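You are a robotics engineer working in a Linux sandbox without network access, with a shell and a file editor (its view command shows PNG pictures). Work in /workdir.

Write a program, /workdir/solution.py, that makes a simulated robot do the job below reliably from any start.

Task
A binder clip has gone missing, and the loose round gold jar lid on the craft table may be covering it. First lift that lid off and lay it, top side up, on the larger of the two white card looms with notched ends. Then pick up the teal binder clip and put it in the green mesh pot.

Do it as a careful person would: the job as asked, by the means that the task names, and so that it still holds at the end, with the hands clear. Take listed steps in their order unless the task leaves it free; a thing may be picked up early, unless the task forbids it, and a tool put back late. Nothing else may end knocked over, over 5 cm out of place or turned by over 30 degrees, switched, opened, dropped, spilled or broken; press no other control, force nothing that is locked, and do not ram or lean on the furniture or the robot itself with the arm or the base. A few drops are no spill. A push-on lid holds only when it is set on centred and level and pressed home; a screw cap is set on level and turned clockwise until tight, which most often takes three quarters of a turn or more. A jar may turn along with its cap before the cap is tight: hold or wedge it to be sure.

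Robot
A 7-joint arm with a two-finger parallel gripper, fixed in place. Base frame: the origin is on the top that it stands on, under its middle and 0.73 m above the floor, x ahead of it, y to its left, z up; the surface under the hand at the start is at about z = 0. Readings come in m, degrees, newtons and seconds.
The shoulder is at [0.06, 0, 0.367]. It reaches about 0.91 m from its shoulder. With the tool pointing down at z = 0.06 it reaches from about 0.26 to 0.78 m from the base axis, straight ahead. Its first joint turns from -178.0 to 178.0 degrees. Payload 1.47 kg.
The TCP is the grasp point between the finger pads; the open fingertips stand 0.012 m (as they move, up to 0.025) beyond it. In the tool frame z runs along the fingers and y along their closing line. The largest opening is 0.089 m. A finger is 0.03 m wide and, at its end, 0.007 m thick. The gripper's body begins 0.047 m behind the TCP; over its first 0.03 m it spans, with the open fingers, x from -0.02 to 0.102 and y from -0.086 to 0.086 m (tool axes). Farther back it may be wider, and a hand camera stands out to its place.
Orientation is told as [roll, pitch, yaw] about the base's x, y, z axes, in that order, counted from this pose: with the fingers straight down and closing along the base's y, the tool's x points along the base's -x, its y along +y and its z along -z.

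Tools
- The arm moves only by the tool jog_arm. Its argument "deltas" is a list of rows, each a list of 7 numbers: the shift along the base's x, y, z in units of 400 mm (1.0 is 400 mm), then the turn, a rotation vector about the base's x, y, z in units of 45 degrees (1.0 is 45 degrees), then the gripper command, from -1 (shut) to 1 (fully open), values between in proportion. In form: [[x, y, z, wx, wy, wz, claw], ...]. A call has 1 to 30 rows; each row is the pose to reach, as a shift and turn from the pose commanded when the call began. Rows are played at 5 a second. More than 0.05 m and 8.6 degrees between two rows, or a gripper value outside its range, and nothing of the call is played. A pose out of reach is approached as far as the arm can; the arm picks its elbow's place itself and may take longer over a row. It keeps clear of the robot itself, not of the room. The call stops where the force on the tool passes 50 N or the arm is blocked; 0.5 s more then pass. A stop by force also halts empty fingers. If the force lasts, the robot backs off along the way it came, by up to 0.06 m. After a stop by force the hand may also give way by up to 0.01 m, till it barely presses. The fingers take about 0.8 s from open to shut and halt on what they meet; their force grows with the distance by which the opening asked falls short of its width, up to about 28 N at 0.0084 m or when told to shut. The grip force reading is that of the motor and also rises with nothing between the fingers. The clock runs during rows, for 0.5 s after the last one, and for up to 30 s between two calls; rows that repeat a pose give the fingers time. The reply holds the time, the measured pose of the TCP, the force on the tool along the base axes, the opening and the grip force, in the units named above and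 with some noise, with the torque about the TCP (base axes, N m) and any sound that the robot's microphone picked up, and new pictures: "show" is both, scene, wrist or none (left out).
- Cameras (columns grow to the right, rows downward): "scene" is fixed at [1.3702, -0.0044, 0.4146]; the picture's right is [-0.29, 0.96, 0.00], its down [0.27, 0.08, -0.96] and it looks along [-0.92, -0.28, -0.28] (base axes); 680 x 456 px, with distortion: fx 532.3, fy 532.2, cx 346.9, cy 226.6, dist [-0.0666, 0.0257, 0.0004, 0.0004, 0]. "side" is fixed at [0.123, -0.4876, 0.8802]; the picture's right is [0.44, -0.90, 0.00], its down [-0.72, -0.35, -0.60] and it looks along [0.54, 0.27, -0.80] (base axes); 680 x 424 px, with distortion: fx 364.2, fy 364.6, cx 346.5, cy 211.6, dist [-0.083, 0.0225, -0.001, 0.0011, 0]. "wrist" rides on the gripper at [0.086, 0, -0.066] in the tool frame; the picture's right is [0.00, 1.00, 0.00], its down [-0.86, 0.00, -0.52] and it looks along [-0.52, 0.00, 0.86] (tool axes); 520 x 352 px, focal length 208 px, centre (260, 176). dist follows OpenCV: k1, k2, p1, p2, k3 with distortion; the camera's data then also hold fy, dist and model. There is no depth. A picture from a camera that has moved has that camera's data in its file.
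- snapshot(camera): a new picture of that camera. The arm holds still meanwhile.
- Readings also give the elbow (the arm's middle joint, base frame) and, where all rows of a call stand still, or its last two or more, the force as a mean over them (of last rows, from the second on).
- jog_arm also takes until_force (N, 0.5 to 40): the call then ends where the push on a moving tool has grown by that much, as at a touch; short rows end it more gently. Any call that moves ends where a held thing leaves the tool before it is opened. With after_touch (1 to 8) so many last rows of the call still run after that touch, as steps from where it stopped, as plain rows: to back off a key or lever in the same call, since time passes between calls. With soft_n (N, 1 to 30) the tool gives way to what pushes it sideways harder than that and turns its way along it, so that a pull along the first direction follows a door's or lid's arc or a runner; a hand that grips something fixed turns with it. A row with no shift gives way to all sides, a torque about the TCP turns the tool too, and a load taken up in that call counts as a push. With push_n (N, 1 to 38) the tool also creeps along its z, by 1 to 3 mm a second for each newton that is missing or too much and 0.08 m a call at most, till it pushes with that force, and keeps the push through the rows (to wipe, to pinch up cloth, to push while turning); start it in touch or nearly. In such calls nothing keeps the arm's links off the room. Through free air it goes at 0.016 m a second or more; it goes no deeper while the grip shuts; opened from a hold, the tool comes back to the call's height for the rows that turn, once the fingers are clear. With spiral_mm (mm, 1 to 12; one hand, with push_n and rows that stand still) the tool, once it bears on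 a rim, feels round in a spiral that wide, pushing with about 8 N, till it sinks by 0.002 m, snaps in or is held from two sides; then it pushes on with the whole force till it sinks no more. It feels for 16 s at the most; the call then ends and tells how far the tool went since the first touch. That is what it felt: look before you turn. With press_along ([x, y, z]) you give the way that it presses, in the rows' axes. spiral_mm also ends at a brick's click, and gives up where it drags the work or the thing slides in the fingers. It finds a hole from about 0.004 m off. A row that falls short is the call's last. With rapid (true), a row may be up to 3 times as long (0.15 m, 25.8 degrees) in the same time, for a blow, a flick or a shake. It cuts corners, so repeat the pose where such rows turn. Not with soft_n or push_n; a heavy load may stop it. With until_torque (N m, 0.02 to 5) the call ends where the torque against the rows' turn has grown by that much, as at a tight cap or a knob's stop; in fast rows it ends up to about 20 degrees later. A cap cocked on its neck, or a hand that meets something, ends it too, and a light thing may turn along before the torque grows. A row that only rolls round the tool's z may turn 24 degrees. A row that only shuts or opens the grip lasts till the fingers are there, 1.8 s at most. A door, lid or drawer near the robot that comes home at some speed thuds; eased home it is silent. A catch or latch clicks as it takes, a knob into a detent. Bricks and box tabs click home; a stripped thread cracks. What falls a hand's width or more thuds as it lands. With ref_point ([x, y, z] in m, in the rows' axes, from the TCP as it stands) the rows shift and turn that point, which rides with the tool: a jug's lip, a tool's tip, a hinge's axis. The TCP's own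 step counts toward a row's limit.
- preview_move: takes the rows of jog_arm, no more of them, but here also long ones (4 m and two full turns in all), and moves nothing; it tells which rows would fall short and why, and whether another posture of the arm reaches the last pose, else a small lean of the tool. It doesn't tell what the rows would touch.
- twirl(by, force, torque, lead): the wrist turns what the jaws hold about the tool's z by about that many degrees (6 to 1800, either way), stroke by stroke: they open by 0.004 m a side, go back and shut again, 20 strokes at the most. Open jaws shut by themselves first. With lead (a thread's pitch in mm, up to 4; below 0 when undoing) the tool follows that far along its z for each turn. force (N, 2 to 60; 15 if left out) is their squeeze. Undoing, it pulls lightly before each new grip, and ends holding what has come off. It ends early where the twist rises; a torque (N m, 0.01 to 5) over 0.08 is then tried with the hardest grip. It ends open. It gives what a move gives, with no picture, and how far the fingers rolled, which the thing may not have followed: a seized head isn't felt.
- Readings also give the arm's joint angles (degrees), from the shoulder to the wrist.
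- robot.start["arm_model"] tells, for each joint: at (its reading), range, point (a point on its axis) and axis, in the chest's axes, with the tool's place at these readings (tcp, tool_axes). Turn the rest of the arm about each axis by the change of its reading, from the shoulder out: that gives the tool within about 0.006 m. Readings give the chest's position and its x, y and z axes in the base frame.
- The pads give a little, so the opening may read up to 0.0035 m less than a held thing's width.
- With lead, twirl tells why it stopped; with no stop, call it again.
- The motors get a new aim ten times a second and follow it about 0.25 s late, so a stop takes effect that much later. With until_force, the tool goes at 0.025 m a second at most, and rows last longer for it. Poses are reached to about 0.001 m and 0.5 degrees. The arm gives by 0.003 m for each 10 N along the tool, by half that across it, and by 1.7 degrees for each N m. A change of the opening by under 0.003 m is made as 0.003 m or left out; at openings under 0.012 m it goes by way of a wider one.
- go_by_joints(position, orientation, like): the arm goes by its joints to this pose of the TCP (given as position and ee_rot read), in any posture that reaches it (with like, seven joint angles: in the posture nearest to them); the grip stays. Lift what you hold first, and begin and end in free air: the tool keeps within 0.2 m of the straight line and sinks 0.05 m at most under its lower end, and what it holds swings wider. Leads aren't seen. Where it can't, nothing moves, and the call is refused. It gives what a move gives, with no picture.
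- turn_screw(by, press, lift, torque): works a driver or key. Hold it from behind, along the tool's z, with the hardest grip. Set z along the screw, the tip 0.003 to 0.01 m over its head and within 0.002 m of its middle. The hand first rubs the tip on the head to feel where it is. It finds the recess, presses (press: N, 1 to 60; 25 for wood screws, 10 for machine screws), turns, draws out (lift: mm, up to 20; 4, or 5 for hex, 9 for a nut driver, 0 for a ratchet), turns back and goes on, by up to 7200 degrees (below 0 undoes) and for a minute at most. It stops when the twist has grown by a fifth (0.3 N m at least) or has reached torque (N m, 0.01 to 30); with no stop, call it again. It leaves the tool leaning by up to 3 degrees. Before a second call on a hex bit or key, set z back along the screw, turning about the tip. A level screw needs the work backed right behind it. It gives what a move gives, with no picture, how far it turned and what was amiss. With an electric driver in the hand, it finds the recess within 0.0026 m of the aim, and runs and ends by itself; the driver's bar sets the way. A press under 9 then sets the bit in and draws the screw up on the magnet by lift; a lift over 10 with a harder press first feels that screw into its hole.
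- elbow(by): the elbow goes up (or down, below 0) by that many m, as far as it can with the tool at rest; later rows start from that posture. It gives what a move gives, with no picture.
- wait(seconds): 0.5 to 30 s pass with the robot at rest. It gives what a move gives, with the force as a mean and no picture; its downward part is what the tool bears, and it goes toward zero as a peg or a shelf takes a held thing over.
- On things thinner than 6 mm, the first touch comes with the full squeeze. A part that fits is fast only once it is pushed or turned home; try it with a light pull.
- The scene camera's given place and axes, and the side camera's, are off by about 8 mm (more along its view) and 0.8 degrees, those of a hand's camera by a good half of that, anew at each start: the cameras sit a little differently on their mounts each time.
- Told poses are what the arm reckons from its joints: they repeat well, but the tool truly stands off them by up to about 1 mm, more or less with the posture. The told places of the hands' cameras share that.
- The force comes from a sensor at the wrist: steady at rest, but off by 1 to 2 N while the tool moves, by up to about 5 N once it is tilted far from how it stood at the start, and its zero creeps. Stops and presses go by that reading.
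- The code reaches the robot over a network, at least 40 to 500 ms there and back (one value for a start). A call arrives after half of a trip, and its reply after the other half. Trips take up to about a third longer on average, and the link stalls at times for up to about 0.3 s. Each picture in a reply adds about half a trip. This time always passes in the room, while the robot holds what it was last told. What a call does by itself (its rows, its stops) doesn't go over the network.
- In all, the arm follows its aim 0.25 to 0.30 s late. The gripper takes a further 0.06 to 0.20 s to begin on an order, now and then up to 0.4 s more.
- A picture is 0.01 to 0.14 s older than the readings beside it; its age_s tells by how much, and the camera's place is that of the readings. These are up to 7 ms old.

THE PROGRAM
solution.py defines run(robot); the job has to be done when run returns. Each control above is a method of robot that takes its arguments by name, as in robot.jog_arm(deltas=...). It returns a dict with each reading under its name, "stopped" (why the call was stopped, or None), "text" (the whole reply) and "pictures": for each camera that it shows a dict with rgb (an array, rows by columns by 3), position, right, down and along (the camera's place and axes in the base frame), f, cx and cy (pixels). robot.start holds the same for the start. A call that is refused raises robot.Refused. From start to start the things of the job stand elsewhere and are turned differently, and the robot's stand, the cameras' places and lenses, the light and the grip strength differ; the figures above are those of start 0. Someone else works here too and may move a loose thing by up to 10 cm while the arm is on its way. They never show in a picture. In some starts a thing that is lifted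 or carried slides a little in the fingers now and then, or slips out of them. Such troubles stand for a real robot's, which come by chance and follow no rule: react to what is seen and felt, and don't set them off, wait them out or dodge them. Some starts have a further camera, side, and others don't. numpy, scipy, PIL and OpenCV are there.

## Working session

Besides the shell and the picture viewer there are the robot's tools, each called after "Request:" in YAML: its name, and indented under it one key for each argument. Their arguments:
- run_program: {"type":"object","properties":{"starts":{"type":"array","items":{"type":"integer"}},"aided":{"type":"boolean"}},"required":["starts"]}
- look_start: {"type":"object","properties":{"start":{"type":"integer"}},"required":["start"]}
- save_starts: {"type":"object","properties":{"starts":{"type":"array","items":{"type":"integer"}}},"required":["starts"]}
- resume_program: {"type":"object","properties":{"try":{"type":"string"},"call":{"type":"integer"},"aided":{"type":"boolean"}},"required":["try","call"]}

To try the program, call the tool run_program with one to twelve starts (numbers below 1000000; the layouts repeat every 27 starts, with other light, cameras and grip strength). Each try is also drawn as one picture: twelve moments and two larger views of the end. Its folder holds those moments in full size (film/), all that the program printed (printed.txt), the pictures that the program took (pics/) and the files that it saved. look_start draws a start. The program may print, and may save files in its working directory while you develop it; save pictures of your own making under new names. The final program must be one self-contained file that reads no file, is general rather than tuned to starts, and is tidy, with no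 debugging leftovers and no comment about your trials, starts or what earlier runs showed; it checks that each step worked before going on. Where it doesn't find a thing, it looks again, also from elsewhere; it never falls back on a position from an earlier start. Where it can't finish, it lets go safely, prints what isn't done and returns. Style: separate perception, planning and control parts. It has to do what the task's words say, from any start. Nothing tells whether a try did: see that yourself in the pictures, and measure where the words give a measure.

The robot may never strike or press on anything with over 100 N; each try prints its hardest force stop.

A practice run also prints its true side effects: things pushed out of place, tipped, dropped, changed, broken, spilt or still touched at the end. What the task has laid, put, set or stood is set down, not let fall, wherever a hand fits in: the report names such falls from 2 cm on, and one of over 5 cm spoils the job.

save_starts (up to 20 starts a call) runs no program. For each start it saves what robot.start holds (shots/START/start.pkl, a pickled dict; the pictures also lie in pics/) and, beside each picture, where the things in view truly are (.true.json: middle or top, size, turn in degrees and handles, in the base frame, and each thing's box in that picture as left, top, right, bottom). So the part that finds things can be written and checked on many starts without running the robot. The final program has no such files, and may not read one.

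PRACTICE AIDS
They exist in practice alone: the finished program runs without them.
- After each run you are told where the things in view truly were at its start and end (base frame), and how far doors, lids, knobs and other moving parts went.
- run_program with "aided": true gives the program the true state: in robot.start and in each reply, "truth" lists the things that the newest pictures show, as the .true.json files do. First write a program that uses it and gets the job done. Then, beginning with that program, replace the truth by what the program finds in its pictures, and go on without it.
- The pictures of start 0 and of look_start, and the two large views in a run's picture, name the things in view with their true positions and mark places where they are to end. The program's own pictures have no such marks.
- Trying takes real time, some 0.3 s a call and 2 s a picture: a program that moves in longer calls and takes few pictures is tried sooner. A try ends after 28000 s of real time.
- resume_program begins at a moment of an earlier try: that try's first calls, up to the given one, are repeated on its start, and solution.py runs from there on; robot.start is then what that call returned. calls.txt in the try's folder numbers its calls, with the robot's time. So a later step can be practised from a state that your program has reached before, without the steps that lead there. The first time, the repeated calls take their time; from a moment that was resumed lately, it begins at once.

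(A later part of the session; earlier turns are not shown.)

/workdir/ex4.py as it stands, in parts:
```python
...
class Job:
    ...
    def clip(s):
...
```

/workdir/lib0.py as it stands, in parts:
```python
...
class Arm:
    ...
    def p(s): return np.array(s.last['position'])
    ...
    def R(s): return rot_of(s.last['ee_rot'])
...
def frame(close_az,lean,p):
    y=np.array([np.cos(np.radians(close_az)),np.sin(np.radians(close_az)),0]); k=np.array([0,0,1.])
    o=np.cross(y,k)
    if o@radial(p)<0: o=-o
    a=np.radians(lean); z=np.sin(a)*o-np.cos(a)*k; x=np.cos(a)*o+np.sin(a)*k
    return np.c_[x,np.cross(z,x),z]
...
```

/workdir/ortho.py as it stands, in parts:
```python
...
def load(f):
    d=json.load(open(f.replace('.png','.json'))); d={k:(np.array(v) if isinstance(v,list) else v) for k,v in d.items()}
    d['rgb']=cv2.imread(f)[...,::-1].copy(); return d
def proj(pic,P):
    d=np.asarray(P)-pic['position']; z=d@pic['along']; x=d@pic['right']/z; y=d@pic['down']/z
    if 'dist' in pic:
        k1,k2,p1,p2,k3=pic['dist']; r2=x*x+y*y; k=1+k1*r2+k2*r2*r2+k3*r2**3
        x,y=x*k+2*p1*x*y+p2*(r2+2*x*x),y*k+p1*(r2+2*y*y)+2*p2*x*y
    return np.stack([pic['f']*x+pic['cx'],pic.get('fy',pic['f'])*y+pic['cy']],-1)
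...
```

View /workdir/v/a.png

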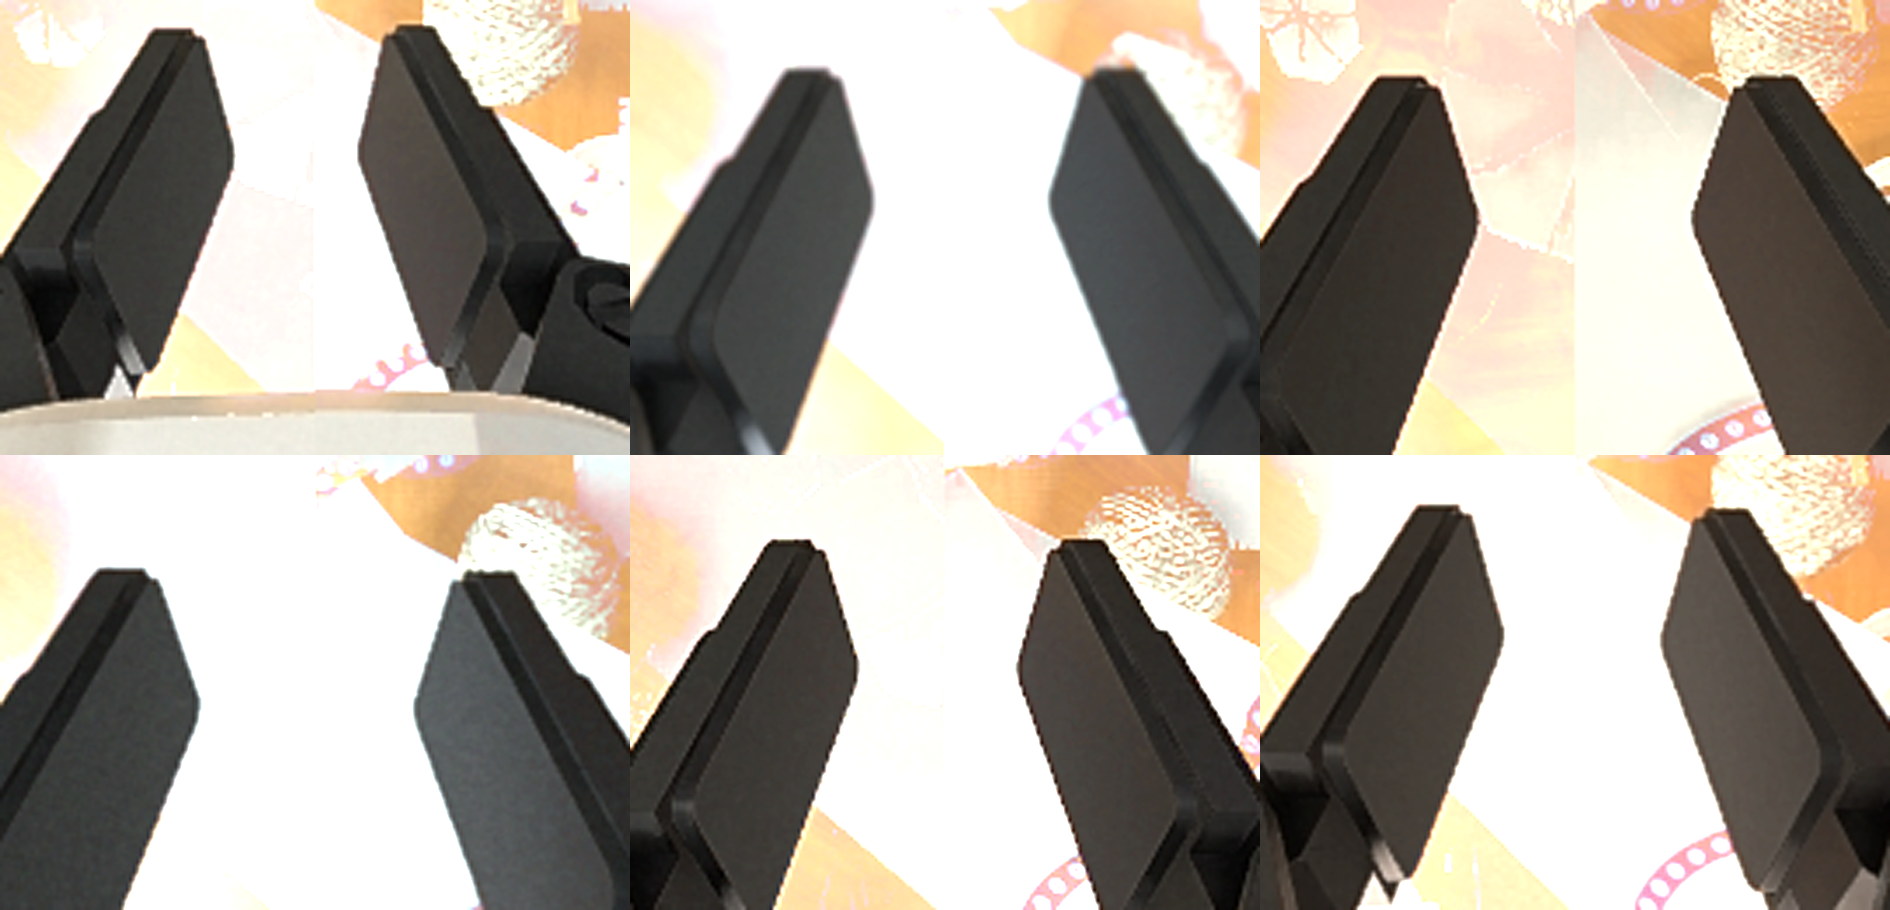

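```bash
cd /workdir; mkdir -p src; cat > src/10_head.py <<'E'
"""Lay the gold jar lid on the large card loom, then put the teal binder clip in the mesh pot.

The file has four parts: perception (pictures to things), planning (things to poses and
paths), control (poses to arm calls) and the job, which runs the steps and checks each one.
Lengths are in metres and angles in degrees, in the robot's base frame.
"""
from dataclasses import dataclass

import cv2
import numpy as np
from scipy import ndimage, optimize, sparse
from scipy.spatial.transform import Rotation

UP = np.array([0.0, 0.0, 1.0])
TOOL_DOWN = np.diag([-1.0, 1.0, -1.0])

# The things of the job.
LID_RADIUS, LID_HEIGHT = 0.027, 0.015
CLIP_WIDTH, CLIP_DEPTH, CLIP_HEIGHT, CLIP_HANDLE = 0.025, 0.0145, 0.010, 0.016
POT_RADIUS, POT_HEIGHT = 0.040, 0.098
LOOM_THICKNESS = 0.005

# The hand, in the tool frame.
FULL_OPENING = 0.089
FINGER_HALF_WIDTH, FINGER_THICKNESS = 0.015, 0.007
CAMERA_MOUNT = np.array([0.086, 0.0, -0.066])


def unit(v):
    return v / np.linalg.norm(v)


def flat(p):
    return np.array([p[0], p[1], 0.0])


def heading(angle):
    return np.array([np.cos(np.radians(angle)), np.sin(np.radians(angle)), 0.0])


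def azimuth(v):
    return float(np.degrees(np.arctan2(v[1], v[0])))


def angle_between(a, b):
    return float(np.degrees(np.arccos(np.clip(unit(a) @ unit(b), -1.0, 1.0))))


def turn(axis, angle):
    return Rotation.from_rotvec(unit(axis) * angle, degrees=True).as_matrix()


def ring(centre, radius, normal=UP, count=72):
    """Points of a circle, and their outward directions."""
    a = unit(np.cross([0.0, 1.0, 0.01], normal))
    t = np.linspace(0, 2 * np.pi, count, endpoint=False)
    outward = np.outer(np.cos(t), a) + np.outer(np.sin(t), np.cross(normal, a))
    return centre + radius * outward, outward


def fingertip(opening):
    """How far the fingertips stand beyond the TCP: they swing forward on links as they shut."""
    return np.sqrt(0.055 ** 2 - (opening / 2 - 0.009) ** 2) - 0.030


def hand_parts(opening):
    """The hand as convex parts. Each is a pair of (x0, x1, y0, y1, z) cross-sections."""
    h, t, w = opening / 2, fingertip(opening), FINGER_HALF_WIDTH
    finger = [
        ((-w, w, h, h + FINGER_THICKNESS, t), (-w, w, h, h + FINGER_THICKNESS, t - 0.018)),
        ((-w, w, h, h + 0.013, t - 0.018), (-w, w, h, h + 0.014, t - 0.036)),
        ((-w, w, h, h + 0.016, t - 0.036), (-w, w, h / 2, h + 0.037, t - 0.058)),
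        ((-w, w, h / 2, h + 0.037, t - 0.058), (-w, w, 0.0, h / 2 + 0.064, -0.062)),
    ]
    mirrored = [tuple((x0, x1, -y1, -y0, z) for x0, x1, y0, y1, z in part) for part in finger]
    body = [
        ((-0.022, 0.022, -0.050, 0.050, -0.047), (-0.040, 0.040, -0.052, 0.052, -0.150)),
        ((-0.058, -0.025, -0.018, 0.018, -0.072), (-0.062, -0.025, -0.018, 0.018, -0.115)),
    ]
    camera = [((0.074, 0.104, -0.016, 0.016, -0.056), (0.040, 0.114, -0.016, 0.016, -0.095))]
    return finger + mirrored, body, camera


def part_corners(part):
    return np.array([(x, y, z) for x0, x1, y0, y1, z in part for x in (x0, x1) for y in (y0, y1)])


E
cat > dev.py <<'E'
import pickle,glob,numpy as np,cv2
def logs(pat='runs/008_start*'):
    for d in sorted(glob.glob(pat)):
        try: yield d.split('/')[-1],pickle.load(open(d+'/log.pkl','rb'))
        except FileNotFoundError: pass
def tr(l,n):
    for t in l['truth'] or []:
        if t['name']==n: return t
def sheet(ims,cols,out='v/a.png'):
    ims=list(ims)
    H=max(i.shape[0] for i in ims);W=max(i.shape[1] for i in ims)
    ims=[cv2.copyMakeBorder(i,0,H-i.shape[0],0,W-i.shape[1],0) for i in ims]
    while len(ims)%cols: ims.append(ims[0]*0)
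    cv2.imwrite(out,np.vstack([np.hstack(ims[i:i+cols]) for i in range(0,len(ims),cols)])[...,::-1])
E
cat > t1.py <<'E'
from dev import *
from ortho import proj
for name,L in logs():
    for l in L:
        if l['cam']!='wrist' or l['tag'] not in('over','lid1','lid2','lid6','clip1','clip2','pot1','pot4'): continue
        if name[-1] not in '014': continue
        im=cv2.GaussianBlur(l['pic']['rgb'].astype('f4'),(0,0),1)+2
        u=np.log(im[...,0]/im[...,1]); v=np.log(im[...,2]/im[...,1])
        m=(u>0.15)&(v<-0.25)&(im[...,0]>80)
        s='%s %-5s table %.2f %.2f %3d |'%(name[-1],l['tag'],np.median(u[m]),np.median(v[m]),np.median(im[...,1][m]))
        for n,o in (('lid',[0,0,.007]),('large card loom',[.05,0,0]),('hook pot',[0.015,0.015,-.045]),('binder clip',[0,-.007,0])):
            t=tr(l,n)
            if t is None: continue
            if n=='binder clip' and l['tag'] not in('clip1','clip2'): continue
            x,y=proj(l['pic'],np.add(t['centre'],o)).astype(int)
            if 0<=x<520 and 0<=y<260: s+=' %s %.2f %.2f %3d |'%(n[-4:],u[y,x],v[y,x],im[y,x,1])
        if l['tag']!='over' or 'lid' in s: print(s)
E
python3 t1.py
```

```text
0 over  table 0.30 -0.50 134 | lid 0.29 -0.50 108 | loom -0.03 -0.02 203 |
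0 over  table 0.30 -0.49 114 | lid 0.16 -0.69  83 | loom -0.03 -0.01 196 |
0 lid1  table 0.31 -0.52  98 | lid 0.15 -0.67  81 | loom -0.02 -0.02 173 |
0 lid2  table 0.31 -0.48 107 | lid 0.10 -0.60 153 |
0 lid6  table 0.31 -0.51 105 | lid 0.15 -0.67  67 | loom -0.02 -0.02 191 |
0 clip1 table 0.31 -0.51 110 | loom 0.02 -0.06  47 | clip -0.36 -0.18 114 |
0 clip2 table 0.31 -0.52 105 | clip -0.06 -0.02 183 |
0 pot1  table 0.31 -0.47 131 |  pot -0.44 -0.41 113 |
0 pot4  table 0.31 -0.49 131 |  pot -0.42 -0.35 101 |
1 over  table 0.25 -0.47 146 | lid 0.13 -0.53 128 | loom -0.06 0.01 222 |  pot -0.49 -0.38 119 |
1 over  table 0.26 -0.48 129 | lid 0.12 -0.64  86 | loom -0.07 0.01 212 |  pot -0.55 -0.44  93 |
1 lid1  table 0.27 -0.48 124 | lid 0.12 -0.62  96 | loom -0.07 0.01 193 |
1 lid2  table 0.26 -0.44 130 | lid 0.10 -0.56 208 |
1 lid6  table 0.27 -0.49 123 | lid 0.10 -0.60  79 | loom -0.07 0.01 203 |
1 clip1 table 0.26 -0.49 128 | loom -0.01 -0.03  54 | clip -0.41 -0.05 161 |
1 clip2 table 0.27 -0.48 127 | clip -0.35 -0.04 219 |
1 pot1  table 0.24 -0.46 151 |  pot -0.50 -0.40 122 |
1 clip1 table 0.26 -0.48 134 |  pot -0.35 -0.59 101 | clip -0.16 -0.19  97 |
1 clip1 table 0.26 -0.49 127 |  pot -0.07 -0.49 113 | clip -0.46 -0.17 108 |
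1 clip1 table 0.25 -0.48 139 |  pot -0.08 -0.54 124 | clip -0.63 -0.43 110 |
1 clip2 table 0.26 -0.50 145 |  pot -0.70 -0.21 141 | clip -0.40 -0.59 102 |
1 clip2 table 0.26 -0.49 130 |  pot -0.49 -0.49  99 | clip -0.15 -0.10 122 |
1 clip2 table 0.27 -0.48 124 |  pot -0.40 -0.44 105 | clip -0.34 -0.01 154 |
1 clip1 table 0.26 -0.47 126 |  pot -0.41 -0.45  98 | clip -0.25 -0.01 159 |
1 clip2 table 0.26 -0.46 128 |  pot -0.40 -0.44 102 | clip -0.27 -0.03 139 |
1 clip1 table 0.25 -0.46 134 |  pot -0.41 -0.45 102 | clip -0.26 -0.03 158 |
1 clip2 table 0.25 -0.45 132 |  pot -0.41 -0.44 103 | clip -0.28 -0.04 140 |
4 over  table 0.27 -0.50 133 | lid 0.11 -0.51 120 | loom -0.06 0.00 194 |  pot -0.51 -0.40 116 |
4 over  table 0.28 -0.50 109 | lid 0.11 -0.62  87 | loom -0.06 0.01 201 |  pot -0.53 -0.42 103 |
4 lid1  table 0.28 -0.50 119 | lid 0.11 -0.62  95 | loom -0.07 0.00 206 |
4 lid2  table 0.28 -0.48 118 | lid 0.10 -0.59 130 |
4 lid6  table 0.29 -0.50 110 | lid 0.09 -0.61  62 | loom -0.07 0.01 196 |
4 clip1 table 0.28 -0.51 121 | loom -0.07 0.00 199 | clip -0.41 -0.12 134 |
4 clip2 table 0.28 -0.50 118 | clip -0.49 -0.06 127 |
4 clip1 table 0.26 -0.51 144 | clip 0.28 -0.50 102 |
4 clip2 table 0.24 -0.49 128 | clip 0.17 -0.61  61 |
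4 pot1  table 0.26 -0.50 129 |  pot -0.52 -0.42 112 |
4 pot4  table 0.27 -0.52 137 |  pot -0.50 -0.34 105 |
```

```bash
cd /workdir; cat > t1.py <<'E'
from dev import *
from ortho import proj
exec(open('src/10_head.py').read())
ims=[];M=[]
for name,L in logs():
    for l in L:
        if l['cam']!='wrist': continue
        p=l['pic']; st=l['state']; R=Rotation.from_euler('xyz',st['ee_rot'],degrees=True).as_matrix()@TOOL_DOWN
        M.append(np.r_[R.T@(p['position']-st['position']),R.T@p['right'],R.T@p['down'],R.T@p['along']])
        if l['tag'] not in('lid1','lid2','lid6') or name[-1] not in '0146': continue
        im=cv2.GaussianBlur(p['rgb'].astype('f4'),(0,0),0.8)+2
        u=np.log(im[...,0]/im[...,1]); v=np.log(im[...,2]/im[...,1])
        m=(u>0.15)&(v<-0.25)&(im[...,0]>80)
        u+=0.33-np.median(u[m]); v+=-0.49-np.median(v[m])
        Y=-v-1.5*u
        x,y=proj(p,tr(l,'lid')['centre']).astype(int); r=65
        a=p['rgb'][y-r:y+r,x-r:x+r]; b=np.repeat(np.clip(Y*500+50,0,255).astype('u1')[y-r:y+r,x-r:x+r,None],3,2)
        ims.append(cv2.resize(np.hstack([a,b]),None,fx=2,fy=2))
sheet(ims,3); print(np.round(np.median(M,0),5),np.round(np.std(M,0),4))
E
python3 t1.py
```

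```text
Traceback (most recent call last):
  File "/workdir/t1.py", line 18, in <module>
    ims.append(cv2.resize(np.hstack([a,b]),None,fx=2,fy=2))
               ~~~~~~~~~~^^^^^^^^^^^^^^^^^^^^^^^^^^^^^^^^^
cv2.error: OpenCV(4.12.0) /io/opencv/modules/imgproc/src/resize.cpp:4208: error: (-215:Assertion failed) !ssize.empty() in function 'resize'
```

View /workdir/v/a.png

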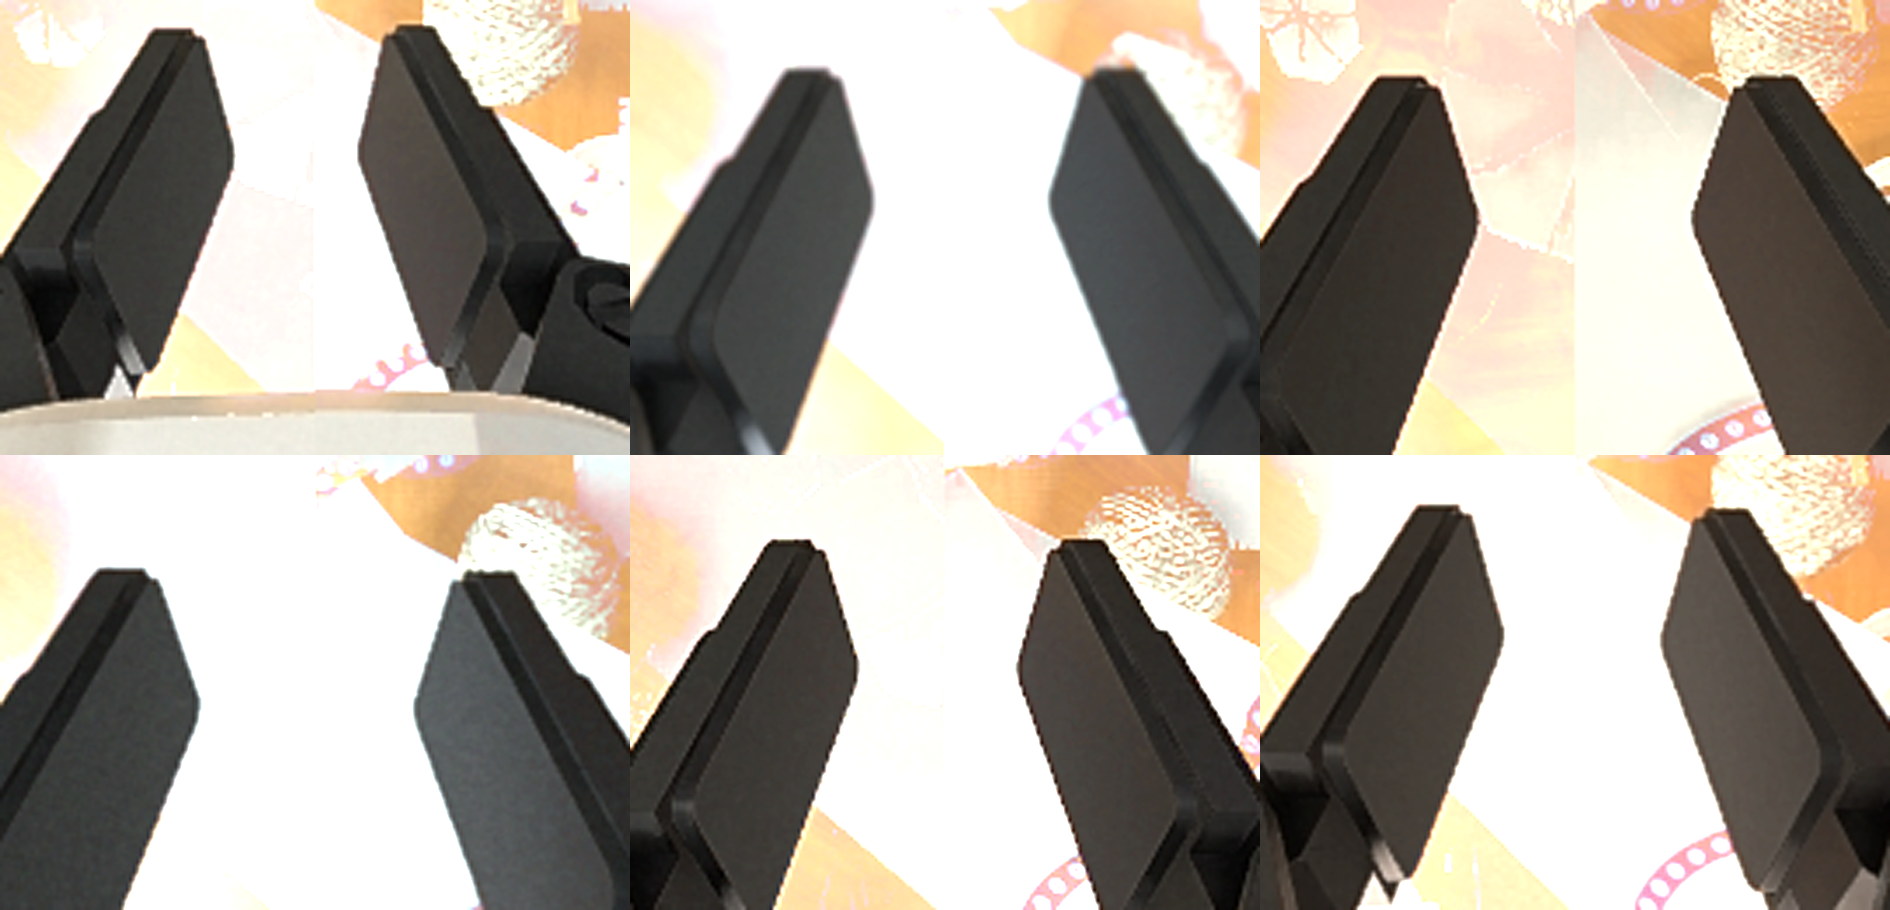

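```bash
cd /workdir; sed -i 's/; r=65/; r=65; y=max(y,r)/' t1.py; python3 t1.py
```

```text
[ 8.6710e-02  2.0000e-05 -6.6030e-02  1.7000e-04  1.0000e+00 -9.0000e-05
 -8.5590e-01  3.8000e-04 -5.1720e-01 -5.1719e-01  3.1000e-04  8.5587e-01] [0.0006 0.0007 0.0004 0.0011 0.     0.0013 0.0008 0.0011 0.0013 0.0013
 0.0013 0.0008]
```

View /workdir/v/a.png

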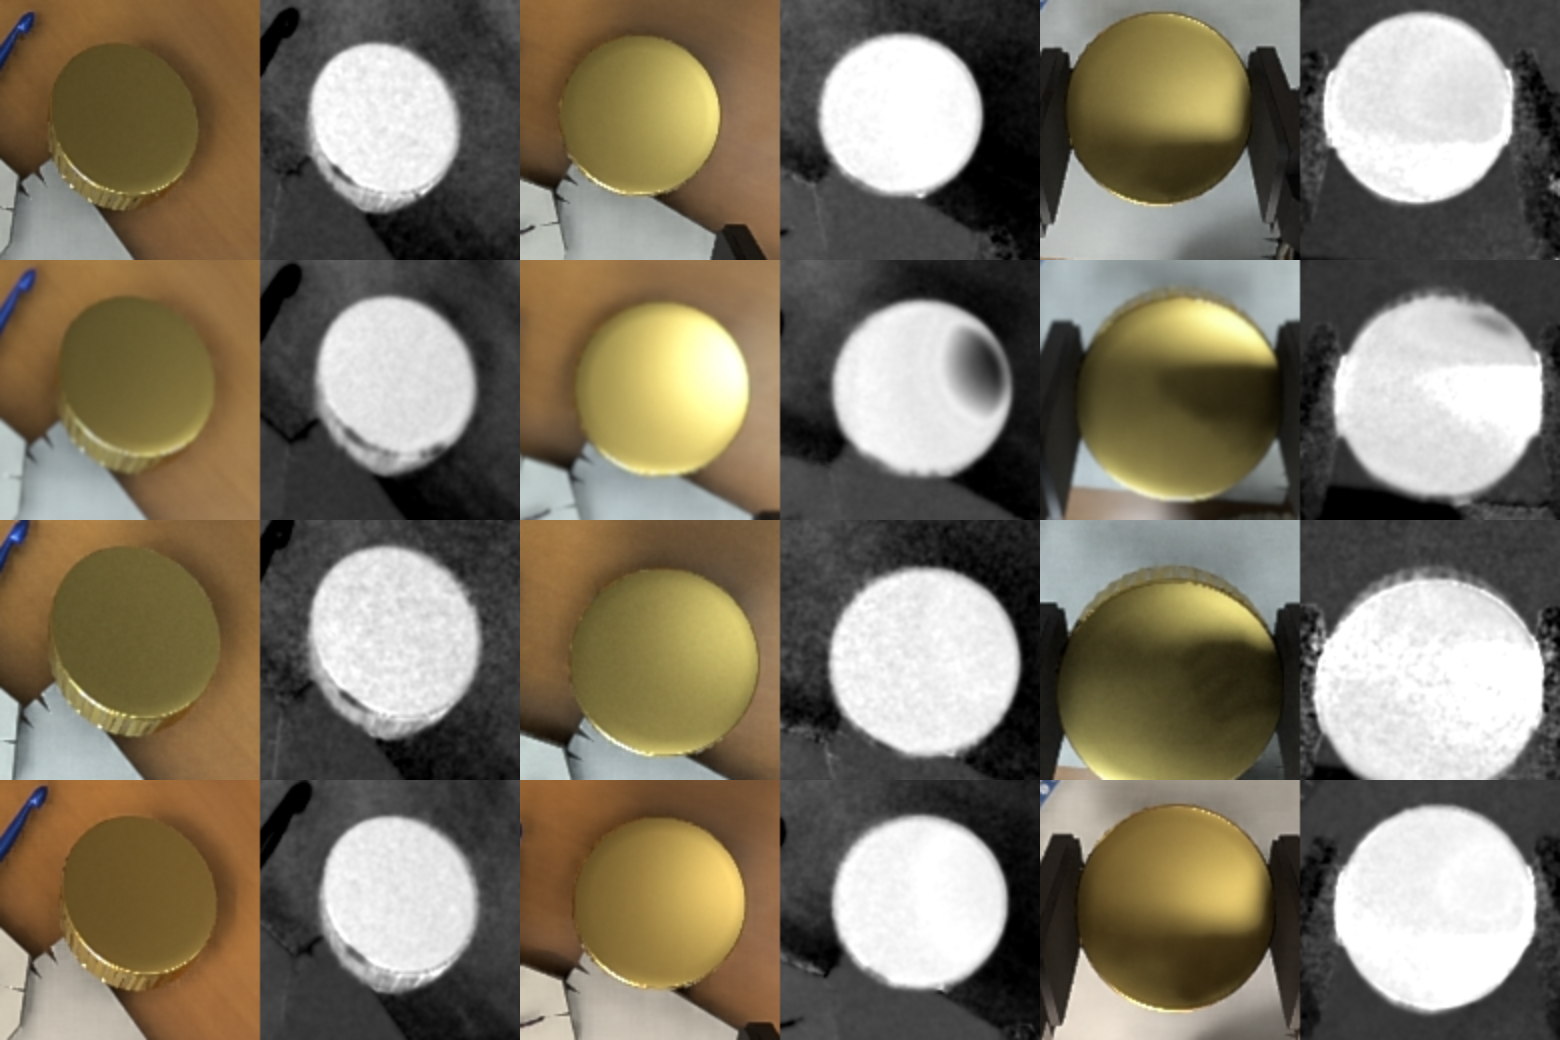

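```bash
cd /workdir; cat > src/20_perception.py <<'E'
# ======================================================================================
# Perception
# ======================================================================================

WOOD_CHROMA = np.array([0.33, -0.49])       # ln(R/G), ln(B/G) of the table top in neutral light
DIRECTIONS = np.array([heading(a)[:2] for a in range(0, 360, 10)])


def disc(radius):
    return cv2.getStructuringElement(cv2.MORPH_ELLIPSE, (2 * radius + 1, 2 * radius + 1))


def grow(mask, radius):
    return cv2.dilate(mask.astype(np.uint8), disc(radius)).astype(bool)


def shrink(mask, radius):
    return cv2.erode(mask.astype(np.uint8), disc(radius)).astype(bool)


def blobs(mask, min_pixels):
    count, labels, stats, _ = cv2.connectedComponentsWithStats(mask.astype(np.uint8))
    return [labels == i for i in range(1, count) if stats[i, cv2.CC_STAT_AREA] >= min_pixels]


def pixels_of(mask):
    return np.argwhere(mask)[:, ::-1].astype(float)


def hull_mask(shape, pixels):
    mask = np.zeros(shape, np.uint8)
    cv2.fillConvexPoly(mask, cv2.convexHull(np.clip(pixels, -9000, 9000).round().astype(np.int32)), 1)
    return mask.astype(bool)


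def chroma_of(rgb):
    """ln(R/G), ln(B/G) and the green level of each pixel, lightly smoothed."""
    smooth = cv2.GaussianBlur(rgb.astype(np.float32), (0, 0), 0.7) + 2.0
    return np.log(smooth[..., 0] / smooth[..., 1]), np.log(smooth[..., 2] / smooth[..., 1]), smooth[..., 1]


def told_axes(picture):
    return np.column_stack([picture["right"], picture["down"], picture["along"]])


class HandCamera:
    """The hand camera's place on the tool and its colour cast, both calibrated from pictures."""

    def __init__(self, picture, tcp, tool_axes):
        self.told_mount = tool_axes.T @ (picture["position"] - tcp)
        self.told_axes = tool_axes.T @ told_axes(picture)
        self.mount, self.axes = self.told_mount, self.told_axes
        self.cast = np.zeros(2)

    def calibrate(self, pictures, opening):
        """Use pictures of different places, all taken with the same wide opening."""
        self._find_cast(pictures)
        return self._find_mount(pictures, opening)

    def _find_cast(self, pictures):
        u, v, level = np.concatenate([np.reshape(chroma_of(p["rgb"]), (3, -1)) for p in pictures], axis=1)
        warm = np.column_stack([u, v])[(u - v > 0.45) & (v < -0.2) & (level > 50)]
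        if len(warm):
            mode = np.median(warm, axis=0)
            for _ in range(5):
                distance = np.linalg.norm(warm - mode, axis=1)
                mode = warm[distance <= max(0.08, distance.min())].mean(axis=0)
            self.cast = mode - WOOD_CHROMA

    def _find_mount(self, pictures, opening):
        """Shift and turn the camera until both fingertips project onto their silhouettes."""
        brightest = np.max([p["rgb"].max(axis=2) for p in pictures], axis=0).astype(np.float32)
        brightest = cv2.resize(brightest, None, fx=4, fy=4, interpolation=cv2.INTER_LINEAR)
        lens = pictures[0]

        def project(points, error):
            axes = self.told_axes @ Rotation.from_rotvec(error[3:]).as_matrix()
            local = (points - self.told_mount - error[:3]) @ axes
            return lens["f"] * local[:, :2] / local[:, 2:] + (lens["cx"] - 0.5, lens["cy"] - 0.5)

        tips = []
        for side in (-1, 1):
            h, t, w = opening / 2, fingertip(opening), FINGER_HALF_WIDTH
            corners = np.array([(w, side * (h + FINGER_THICKNESS), t), (w, side * (h + 0.0016), t),
                                (w - 0.001, side * h, t - 0.0008), (-w + 0.0012, side * h, t - 0.0012)])
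            u, v = (4 * project(corners, np.zeros(6)).mean(axis=0)).astype(int)
            left, top = max(u - 240, 0), max(v - 240, 0)
            window = brightest[top:v + 240, left:u + 240]
            dark = window < np.mean(np.percentile(window, (10, 70)))
            parts = blobs(grow(shrink(dark, 6), 6), 3000)
            if not parts:
                return False
            seen = (pixels_of(max(parts, key=lambda part: part[-1].sum())) + (left, top) + 0.5) / 4 - 0.5
            towards = np.array([(-side * np.sin(a), -np.cos(a)) for a in np.radians(np.arange(-30, 100, 10))])
            tips.append((corners, towards, (seen @ towards.T).max(axis=0)))

        def misfit(error):
            edges = [(project(c, error) @ towards.T).max(axis=0) - seen for c, towards, seen in tips]
            return np.concatenate(edges + [error[:3] / 0.005, error[3:] / (0.0015, 0.0015, 0.005)])

        fit = optimize.least_squares(misfit, np.zeros(6), x_scale=0.003)
        if np.abs(fit.fun[:-6]).max() > 2.0:
            return False
        self.mount = self.told_mount + fit.x[:3]
        self.axes = self.told_axes @ Rotation.from_rotvec(fit.x[3:]).as_matrix()
        return True


class View:
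    """One picture of the hand camera: its geometry, and its pixels sorted by colour."""

    def __init__(self, picture, camera, opening, holding=False):
        self.tool_axes = told_axes(picture) @ camera.told_axes.T
        self.tcp = picture["position"] - self.tool_axes @ camera.told_mount
        self.position = self.tcp + self.tool_axes @ camera.mount
        self.axes = self.tool_axes @ camera.axes
        self.focal, self.middle = picture["f"], np.array([picture["cx"], picture["cy"]]) - 0.5
        self.shape = picture["rgb"].shape[:2]
        self.holding = holding
        self.hidden = self._hand_mask(opening)
        self._sort_colours(picture["rgb"], camera.cast)

    def project(self, points):
        local = (np.asarray(points) - self.position) @ self.axes
        return self.focal * local[..., :2] / np.maximum(local[..., 2:], 0.004) + self.middle

    def on_plane(self, pixels, height):
        slope = (np.asarray(pixels) - self.middle) / self.focal
        rays = slope @ self.axes[:, :2].T + self.axes[:, 2]
        return self.position + rays * (height - self.position[2]) / np.minimum(rays[..., 2:], -1e-3)

    def sample(self, image, points, outside=0):
        pixels = self.project(points).astype(np.float32).reshape(-1, np.shape(points)[-2], 2)
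        values = cv2.remap(image.astype(np.float32), pixels, None, cv2.INTER_LINEAR, borderValue=outside)
        return values.reshape(np.shape(points)[:-1])

    def shows(self, points):
        return self.sample(self.hidden, points, outside=1) < 0.5

    def silhouette(self, points):
        return hull_mask(self.shape, self.project(points))

    def _hand_mask(self, opening):
        fingers, body, _ = hand_parts(opening)
        mask = np.zeros(self.shape, bool)
        for part in fingers + body[:1]:
            mask |= self.silhouette(self.tcp + part_corners(part) @ self.tool_axes.T)
        return grow(mask, 2)

    def _sort_colours(self, rgb, cast):
        u, v, level = chroma_of(rgb)
        u, v = u - cast[0], v - cast[1]
        usable = ~self.hidden & (level > 22)
        self.brightness = np.log(level)
        along_wood = (u * WOOD_CHROMA[0] + v * WOOD_CHROMA[1]) / (WOOD_CHROMA @ WOOD_CHROMA)
        yellowness = -v - 1.5 * u
        wood = usable & (np.abs(yellowness) < 0.17) & (along_wood > 0.2) & (along_wood < 1.5)
        wood_level = np.median(level[wood]) if wood.sum() > 2000 else 120.0
        glare = (rgb[..., :2].min(axis=2) > 238) & (v < -0.12) & (yellowness > 0.12)
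        self.gold = usable & ((yellowness > 0.2) & (u > -0.02) & (v < -0.33) | glare)
        self.green = usable & (u < -0.17) & (v < 0.55 * u) & (v > 1.9 * u)
        self.teal = usable & (u < -0.11) & (v > 0.55 * u) & (v < -0.3 * u) & (level > 0.45 * wood_level)
        fine = self.brightness - cv2.GaussianBlur(self.brightness, (0, 0), 2.0)
        self.grain = cv2.GaussianBlur(np.abs(fine), (0, 0), 1.5)
        self.white = usable & (np.hypot(u, v) < 0.13) & (level > 0.95 * wood_level)
        self.bare = (wood & (level > 0.5 * wood_level) | self.white) & (self.grain < 0.022)


class Outline:
    """The convex outline of a blob: how far it reaches in each direction of the picture."""

    def __init__(self, view, blob):
        self.view, self.blob = view, blob
        pixels = pixels_of(blob & ~shrink(blob, 1))
        reach = pixels @ DIRECTIONS.T
        self.reach = reach.max(axis=0) + 0.3
        blocked = grow(np.pad(view.hidden[1:-1, 1:-1], 1, constant_values=True), 2)
        at_block = blocked[pixels[:, 1].astype(int), pixels[:, 0].astype(int)]
        self.whole = ~((reach > self.reach - 1.5) & at_block[:, None]).any(axis=0)
        self.middle = pixels_of(blob).mean(axis=0)

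    def misfit(self, inner, outer, blur):
        """Pixels by which the outline leaves the band between two sets of model points."""
        least, most = ((self.view.project(p) @ DIRECTIONS.T).max(axis=0) + blur for p in (inner, outer))
        return np.maximum(self.reach - most, 0) - np.maximum(least - self.reach, 0) * self.whole


def fit_shape(outlines, shape, guess, spread):
    """Fit shape(parameters) -> (inner, outer) points to outlines. Gives parameters and misfit in m."""
    guess, spread = np.append(guess, 0.0), np.append(spread, 0.25)

    def misfit(steps):
        values = guess + steps * spread
        inner, outer = shape(values[:-1])
        return np.concatenate([o.misfit(inner, outer, values[-1]) for o in outlines] + [steps])

    fit = optimize.least_squares(misfit, np.zeros(len(guess)), loss="soft_l1", max_nfev=40)
    values = (guess + fit.x * spread)[:-1]
    pixel = [np.linalg.norm(shape(values)[1].mean(axis=0) - o.view.position) / o.view.focal for o in outlines]
    errors = np.abs(fit.fun[:-len(guess)]).reshape(len(outlines), -1).mean(axis=1)
    return values, float(np.max(errors * pixel))


def top_outline(view, blob, height):
    """Centre, long side, short side and heading of the long side, of a blob lying at a height."""
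    points = view.on_plane(pixels_of(blob), height)[:, :2]
    (x, y), (a, b), angle = cv2.minAreaRect(1000 * points.astype(np.float32))
    return np.array([x / 1000, y / 1000, height]), max(a, b) / 1000, min(a, b) / 1000, angle + 90 * (b > a)


def solidity(blob):
    return blob.sum() / hull_mask(blob.shape, pixels_of(blob)).sum()


@dataclass
class Lid:
    centre: np.ndarray
    normal: np.ndarray
    misfit: float = 0.0

    @property
    def tilt(self):
        return angle_between(self.normal, UP)

    def face(self, side=1):
        return ring(self.centre + side * self.normal * LID_HEIGHT / 2, LID_RADIUS, self.normal, 36)[0]

    def points(self):
        return np.vstack([self.face(1), self.face(-1)])

    @staticmethod
    def candidates(view):
        for blob in blobs(grow(shrink(view.gold, 1), 1), 80):
            centre, long, short, _ = top_outline(view, blob, 0.02)
            beside_green = (view.green & grow(blob, 3)).sum() > 0.06 * blob.sum()
            if 0.036 < long < 0.11 and short > 0.028 and solidity(blob) > 0.6 and not beside_green:
                yield centre, Outline(view, blob)

    @staticmethod
    def fit(outlines, near):
        def lid_at(p):
            return Lid(p[:3], unit(np.array([p[3], p[4], 1.0])))

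        values, misfit = fit_shape(outlines, lambda p: (lid_at(p).face(), lid_at(p).points()),
                                   [near[0], near[1], 0.012, 0, 0], [0.03, 0.03, 0.008, 0.4, 0.4])
        lid = lid_at(values)
        lid.misfit = misfit
        return lid if misfit < 0.0013 and -0.002 < lid.centre[2] < 0.06 else None


@dataclass
class Pot:
    centre: np.ndarray
    misfit: float = 0.0

    @property
    def mouth(self):
        return flat(self.centre) + POT_HEIGHT * UP

    def points(self):
        return np.vstack([ring(self.mouth, POT_RADIUS)[0], ring(flat(self.centre), POT_RADIUS)[0]])

    @staticmethod
    def candidates(view):
        for joined in blobs(grow(view.green, 3), 300):
            blob = joined & view.green
            centre, long, short, _ = top_outline(view, blob, POT_HEIGHT / 2)
            if blob.sum() > 120 and 0.06 < long < 0.3 and short > 0.05:
                yield centre, Outline(view, blob)

    @staticmethod
    def fit(outlines, near):
        def shape(p):
            points = Pot(np.append(p, 0.0)).points()
            return points, points

        values, misfit = fit_shape(outlines, shape, near[:2], [0.1, 0.1])
        return Pot(np.append(values, POT_HEIGHT / 2), misfit) if misfit < 0.0035 else None

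    def holds_clip(self, view):
        """Whether a clip's worth of teal shows on the pot's floor."""
        floor = ring(flat(self.centre) + 0.012 * UP, POT_RADIUS - 0.003)[0]
        inside = view.silhouette(floor)
        share = max((b.sum() for b in blobs(view.teal & inside, 1)), default=0) / max(inside.sum(), 1)
        return share > 0.012


@dataclass
class Clip:
    centre: np.ndarray          # of the wedge-shaped body
    yaw: float                  # heading from the jaws to the handles
    misfit: float = 0.0

    @property
    def base(self):
        return self.centre[2] - CLIP_HEIGHT / 2

    def _points(self, profile):
        back, across = heading(self.yaw), heading(self.yaw + 90)
        return np.array([self.centre + a * back + side * w * across + (z - CLIP_HEIGHT / 2) * UP
                         for a, w, z in profile for side in (-1, 1)])

    def points(self):
        d, w = CLIP_DEPTH / 2, CLIP_WIDTH / 2
        return self._points([(-d, w, 0.0), (-d, w, 0.0025), (d - 0.003, w, CLIP_HEIGHT), (d, w, 0.0)])

    def handles(self):
        return self._points([(CLIP_DEPTH / 2 + CLIP_HANDLE - 0.003, 0.006, 0.0)])

    @staticmethod
    def candidates(view):
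        for joined in blobs(grow(view.teal, 2), 60):
            blob = joined & view.teal
            centre, long, short, _ = top_outline(view, blob, CLIP_HEIGHT / 2)
            beside_green = (view.green & grow(blob, 4)).sum() > 1.2 * blob.sum()
            if 0.012 < long < 0.042 and 0.006 < short < 0.028 and solidity(blob) > 0.5 and not beside_green:
                yield centre, Outline(view, blob)

    @staticmethod
    def fit(outlines, near):
        def shape(p):
            points = Clip(p[:3], p[3]).points()
            return points, points

        width_heading = top_outline(outlines[-1].view, outlines[-1].blob, CLIP_HEIGHT / 2)[3]
        fits = [fit_shape(outlines, shape, [near[0], near[1], CLIP_HEIGHT / 2, width_heading + side],
                          [0.03, 0.03, 0.004, 30.0]) for side in (-90, 90)]
        values, misfit = min(fits, key=lambda fit: fit[1])
        return Clip(values[:3], values[3], misfit) if misfit < 0.004 else None


def find_all(kind, view):
    """Every thing of a kind that one view shows, the best fitting first."""
    things = [kind.fit([outline], centre) for centre, outline in kind.candidates(view)]
    return sorted((t for t in things if t and np.hypot(*t.centre[:2]) < 1.15), key=lambda t: t.misfit)


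def measure(kind, views, near, radius):
    """The thing of a kind closest to a place, fitted to all these views at once."""
    outlines = []
    for view in views:
        found = [(np.linalg.norm((c - near)[:2]), c, o) for c, o in kind.candidates(view)]
        distance, centre, outline = min(found, key=lambda f: f[0], default=(np.inf, None, None))
        if distance > radius:
            return None
        outlines.append(outline)
    return kind.fit(outlines, centre)


E
cat >> dev.py <<'E'
import types,sys
def mod(*parts):
    src=''.join(open(f).read() for f in sorted(glob.glob('src/*.py')) if not parts or f[4] in parts)
    m=types.ModuleType('sol'); sys.modules['sol']=m; exec(compile(src,'sol','exec'),m.__dict__); return m
def camera_for(S,name,L):
    d=pickle.load(open('shots/0/start.pkl','rb'))
    R=S.Rotation.from_euler('xyz',d['ee_rot'],degrees=True).as_matrix()@S.TOOL_DOWN
    cam=S.HandCamera(d['pictures']['wrist'],np.array(d['position']),R)
    ok=cam.calibrate([l['pic'] for l in L if l['tag']=='over'],0.0889)
    return cam,ok
E
cat > t2.py <<'E'
from dev import *
S=mod(); np.set_printoptions(precision=1,suppress=True)
ims=[]
for name,L in logs():
    cam,ok=camera_for(S,name,L); print(name,ok,(cam.mount-cam.told_mount)*1000,np.round(cam.cast*100))
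    V={}
    for l in L:
        if l['cam']=='wrist' and l['tag'] not in V: V[l['tag']]=(S.View(l['pic'],cam,l['state']['width']),l)
    s=''
    for tags in (['lid1'],['lid1','lid2'],['lid1','lid2','lid3']):
        t=tr(V['lid1'][1],'lid'); o=S.measure(S.Lid,[V[k][0] for k in tags],t['centre'],0.03)
        s+=' lid %s tilt %.0f az %.0f m %.1f'%((o.centre-t['centre'])*1000,o.tilt,S.azimuth(o.normal),o.misfit*1000) if o else ' none'
    print(s); s=''
    for tags in (['clip1'],['clip2'],['clip1','clip2']):
        t=tr(V['clip1'][1],'binder clip'); o=S.measure(S.Clip,[V[k][0] for k in tags],t['centre'],0.03)
        s+=' clip %s yaw %.0f m %.1f'%((o.centre-t['centre'])*1000,o.yaw%360-90-t['yaw'],o.misfit*1000) if o else ' none'
    print(s); s=''
    for k in ('pot1','pot2','pot4'):
        if k not in V: continue
        t=tr(V[k][1],'hook pot'); o=S.measure(S.Pot,[V[k][0]],t['centre'],0.05)
        s+=' pot %s m %.1f %s'%((o.centre-t['centre'])[:2]*1000,o.misfit*1000,o.holds_clip(V[k][0])) if o else ' none'
    print(s)
E
time python3 t2.py
```

```text
008_start0 True [  3.1   3.8 -10.2] [-2. -3.]
 lid [-0.1 -2.1 -1.2] tilt 17 az -97 m 0.1 lid [-0.3 -2.3 -1.2] tilt 18 az -99 m 0.2 lid [-0.3 -2.5 -2. ] tilt 18 az -105 m 0.3
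 clip [  0.8 -12.   -9.5] yaw 3 m 0.6 clip [-1.3 -9.5 -0.4] yaw 181 m 0.3 clip [-1.1 -9.8  2.2] yaw 1 m 0.9
 pot [ 1.2 -2.1] m 0.2 False pot [ 1.7 -2.1] m 0.1 False pot [ 2.  -1.9] m 0.2 True
008_start1 True [ 0.8 -2.   1.4] [-5. -3.]
 lid [ 1.3 -0.7 -4.5] tilt 17 az -98 m 0.1 lid [ 0.7 -0.5 -2.3] tilt 20 az -102 m 0.3 lid [ 0.5 -0.5 -3.1] tilt 20 az -111 m 0.6
 clip [  0.4 -12.   -9.5] yaw 1 m 0.6 clip [-1.2 -6.6 -2.5] yaw -3 m 0.2 clip [-1.2 -9.5  2.6] yaw -1 m 0.8
 pot [ 1.7 -1. ] m 0.5 False
008_start2 True [-3.8 -1.1  7.9] [  4. -12.]
 lid [ 0.8  0.1 -1.7] tilt 17 az -96 m 0.1 lid [ 0.7  0.  -1.7] tilt 19 az -100 m 0.2 lid [ 0.7 -0.  -1.9] tilt 19 az -102 m 0.2
 clip [  1.4 -10.1  -7.2] yaw 3 m 0.7 clip [-0.8 -6.7  1.6] yaw 181 m 0.2 clip [-0.5 -7.3  4.5] yaw 1 m 0.9
 pot [1.8 0.8] m 0.1 False pot [1.9 0.7] m 0.3 False pot [-0.8  1. ] m 0.3 True
008_start4 True [ 0.7  1.6 10.2] [-5. -3.]
 lid [-1.7 -1.3 -2.8] tilt 14 az -97 m 0.1 lid [-2.1 -1.6 -1.9] tilt 18 az -98 m 0.2 lid [-2.2 -1.5 -2.3] tilt 17 az -102 m 0.5
 clip [ -1.5 -11.5  -9.3] yaw 2 m 0.6 clip [-3.2 -7.2 -1.8] yaw 0 m 0.2 clip [-3.2 -9.4  1.7] yaw 1 m 0.8
 pot [-0.2 -1.5] m 0.1 False pot [ 0.1 -1.3] m 0.3 False pot [ 0.  -1.3] m 0.1 True
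008_start5 True [4.8 1.6 0.5] [ 1. -7.]
 lid [-0.7 -0.8 -1.9] tilt 16 az -105 m 0.1 lid [-0.8 -1.3 -1.3] tilt 20 az -105 m 0.2 lid [-1.3 -1.7 -2.9] tilt 23 az -119 m 0.5
 clip [ -1.1 -11.   -9.5] yaw 2 m 0.5 clip [-2.8 -6.9 -1.1] yaw 0 m 0.2 clip [-2.7 -9.   2.3] yaw 1 m 0.7
 pot [-5.9 -1.5] m 0.3 False pot [ 0.1 -1.5] m 0.2 False pot [ 0.5 -1.9] m 0.2 True
008_start6 True [ 1.1 -0.8 -2.3] [  6. -11.]
 lid [-0.5 -1.9 -2.8] tilt 16 az -98 m 0.1 lid [-0.6 -1.6 -2.4] tilt 16 az -97 m 0.2 lid [-0.7 -1.7 -2.7] tilt 17 az -102 m 0.3
 clip [ -0.5 -11.3  -6.5] yaw 3 m 0.6 clip [-1.8 -8.4 -0.2] yaw 180 m 0.3 clip [-1.8 -9.1  3.6] yaw 2 m 0.7
 pot [ 0.6 -1.4] m 0.1 False pot [ 1.2 -0.8] m 0.4 False pot [ 0.9 -1.4] m 0.1 True
real	0m2.808s
user	0m3.261s
sys	0m0.222s
```

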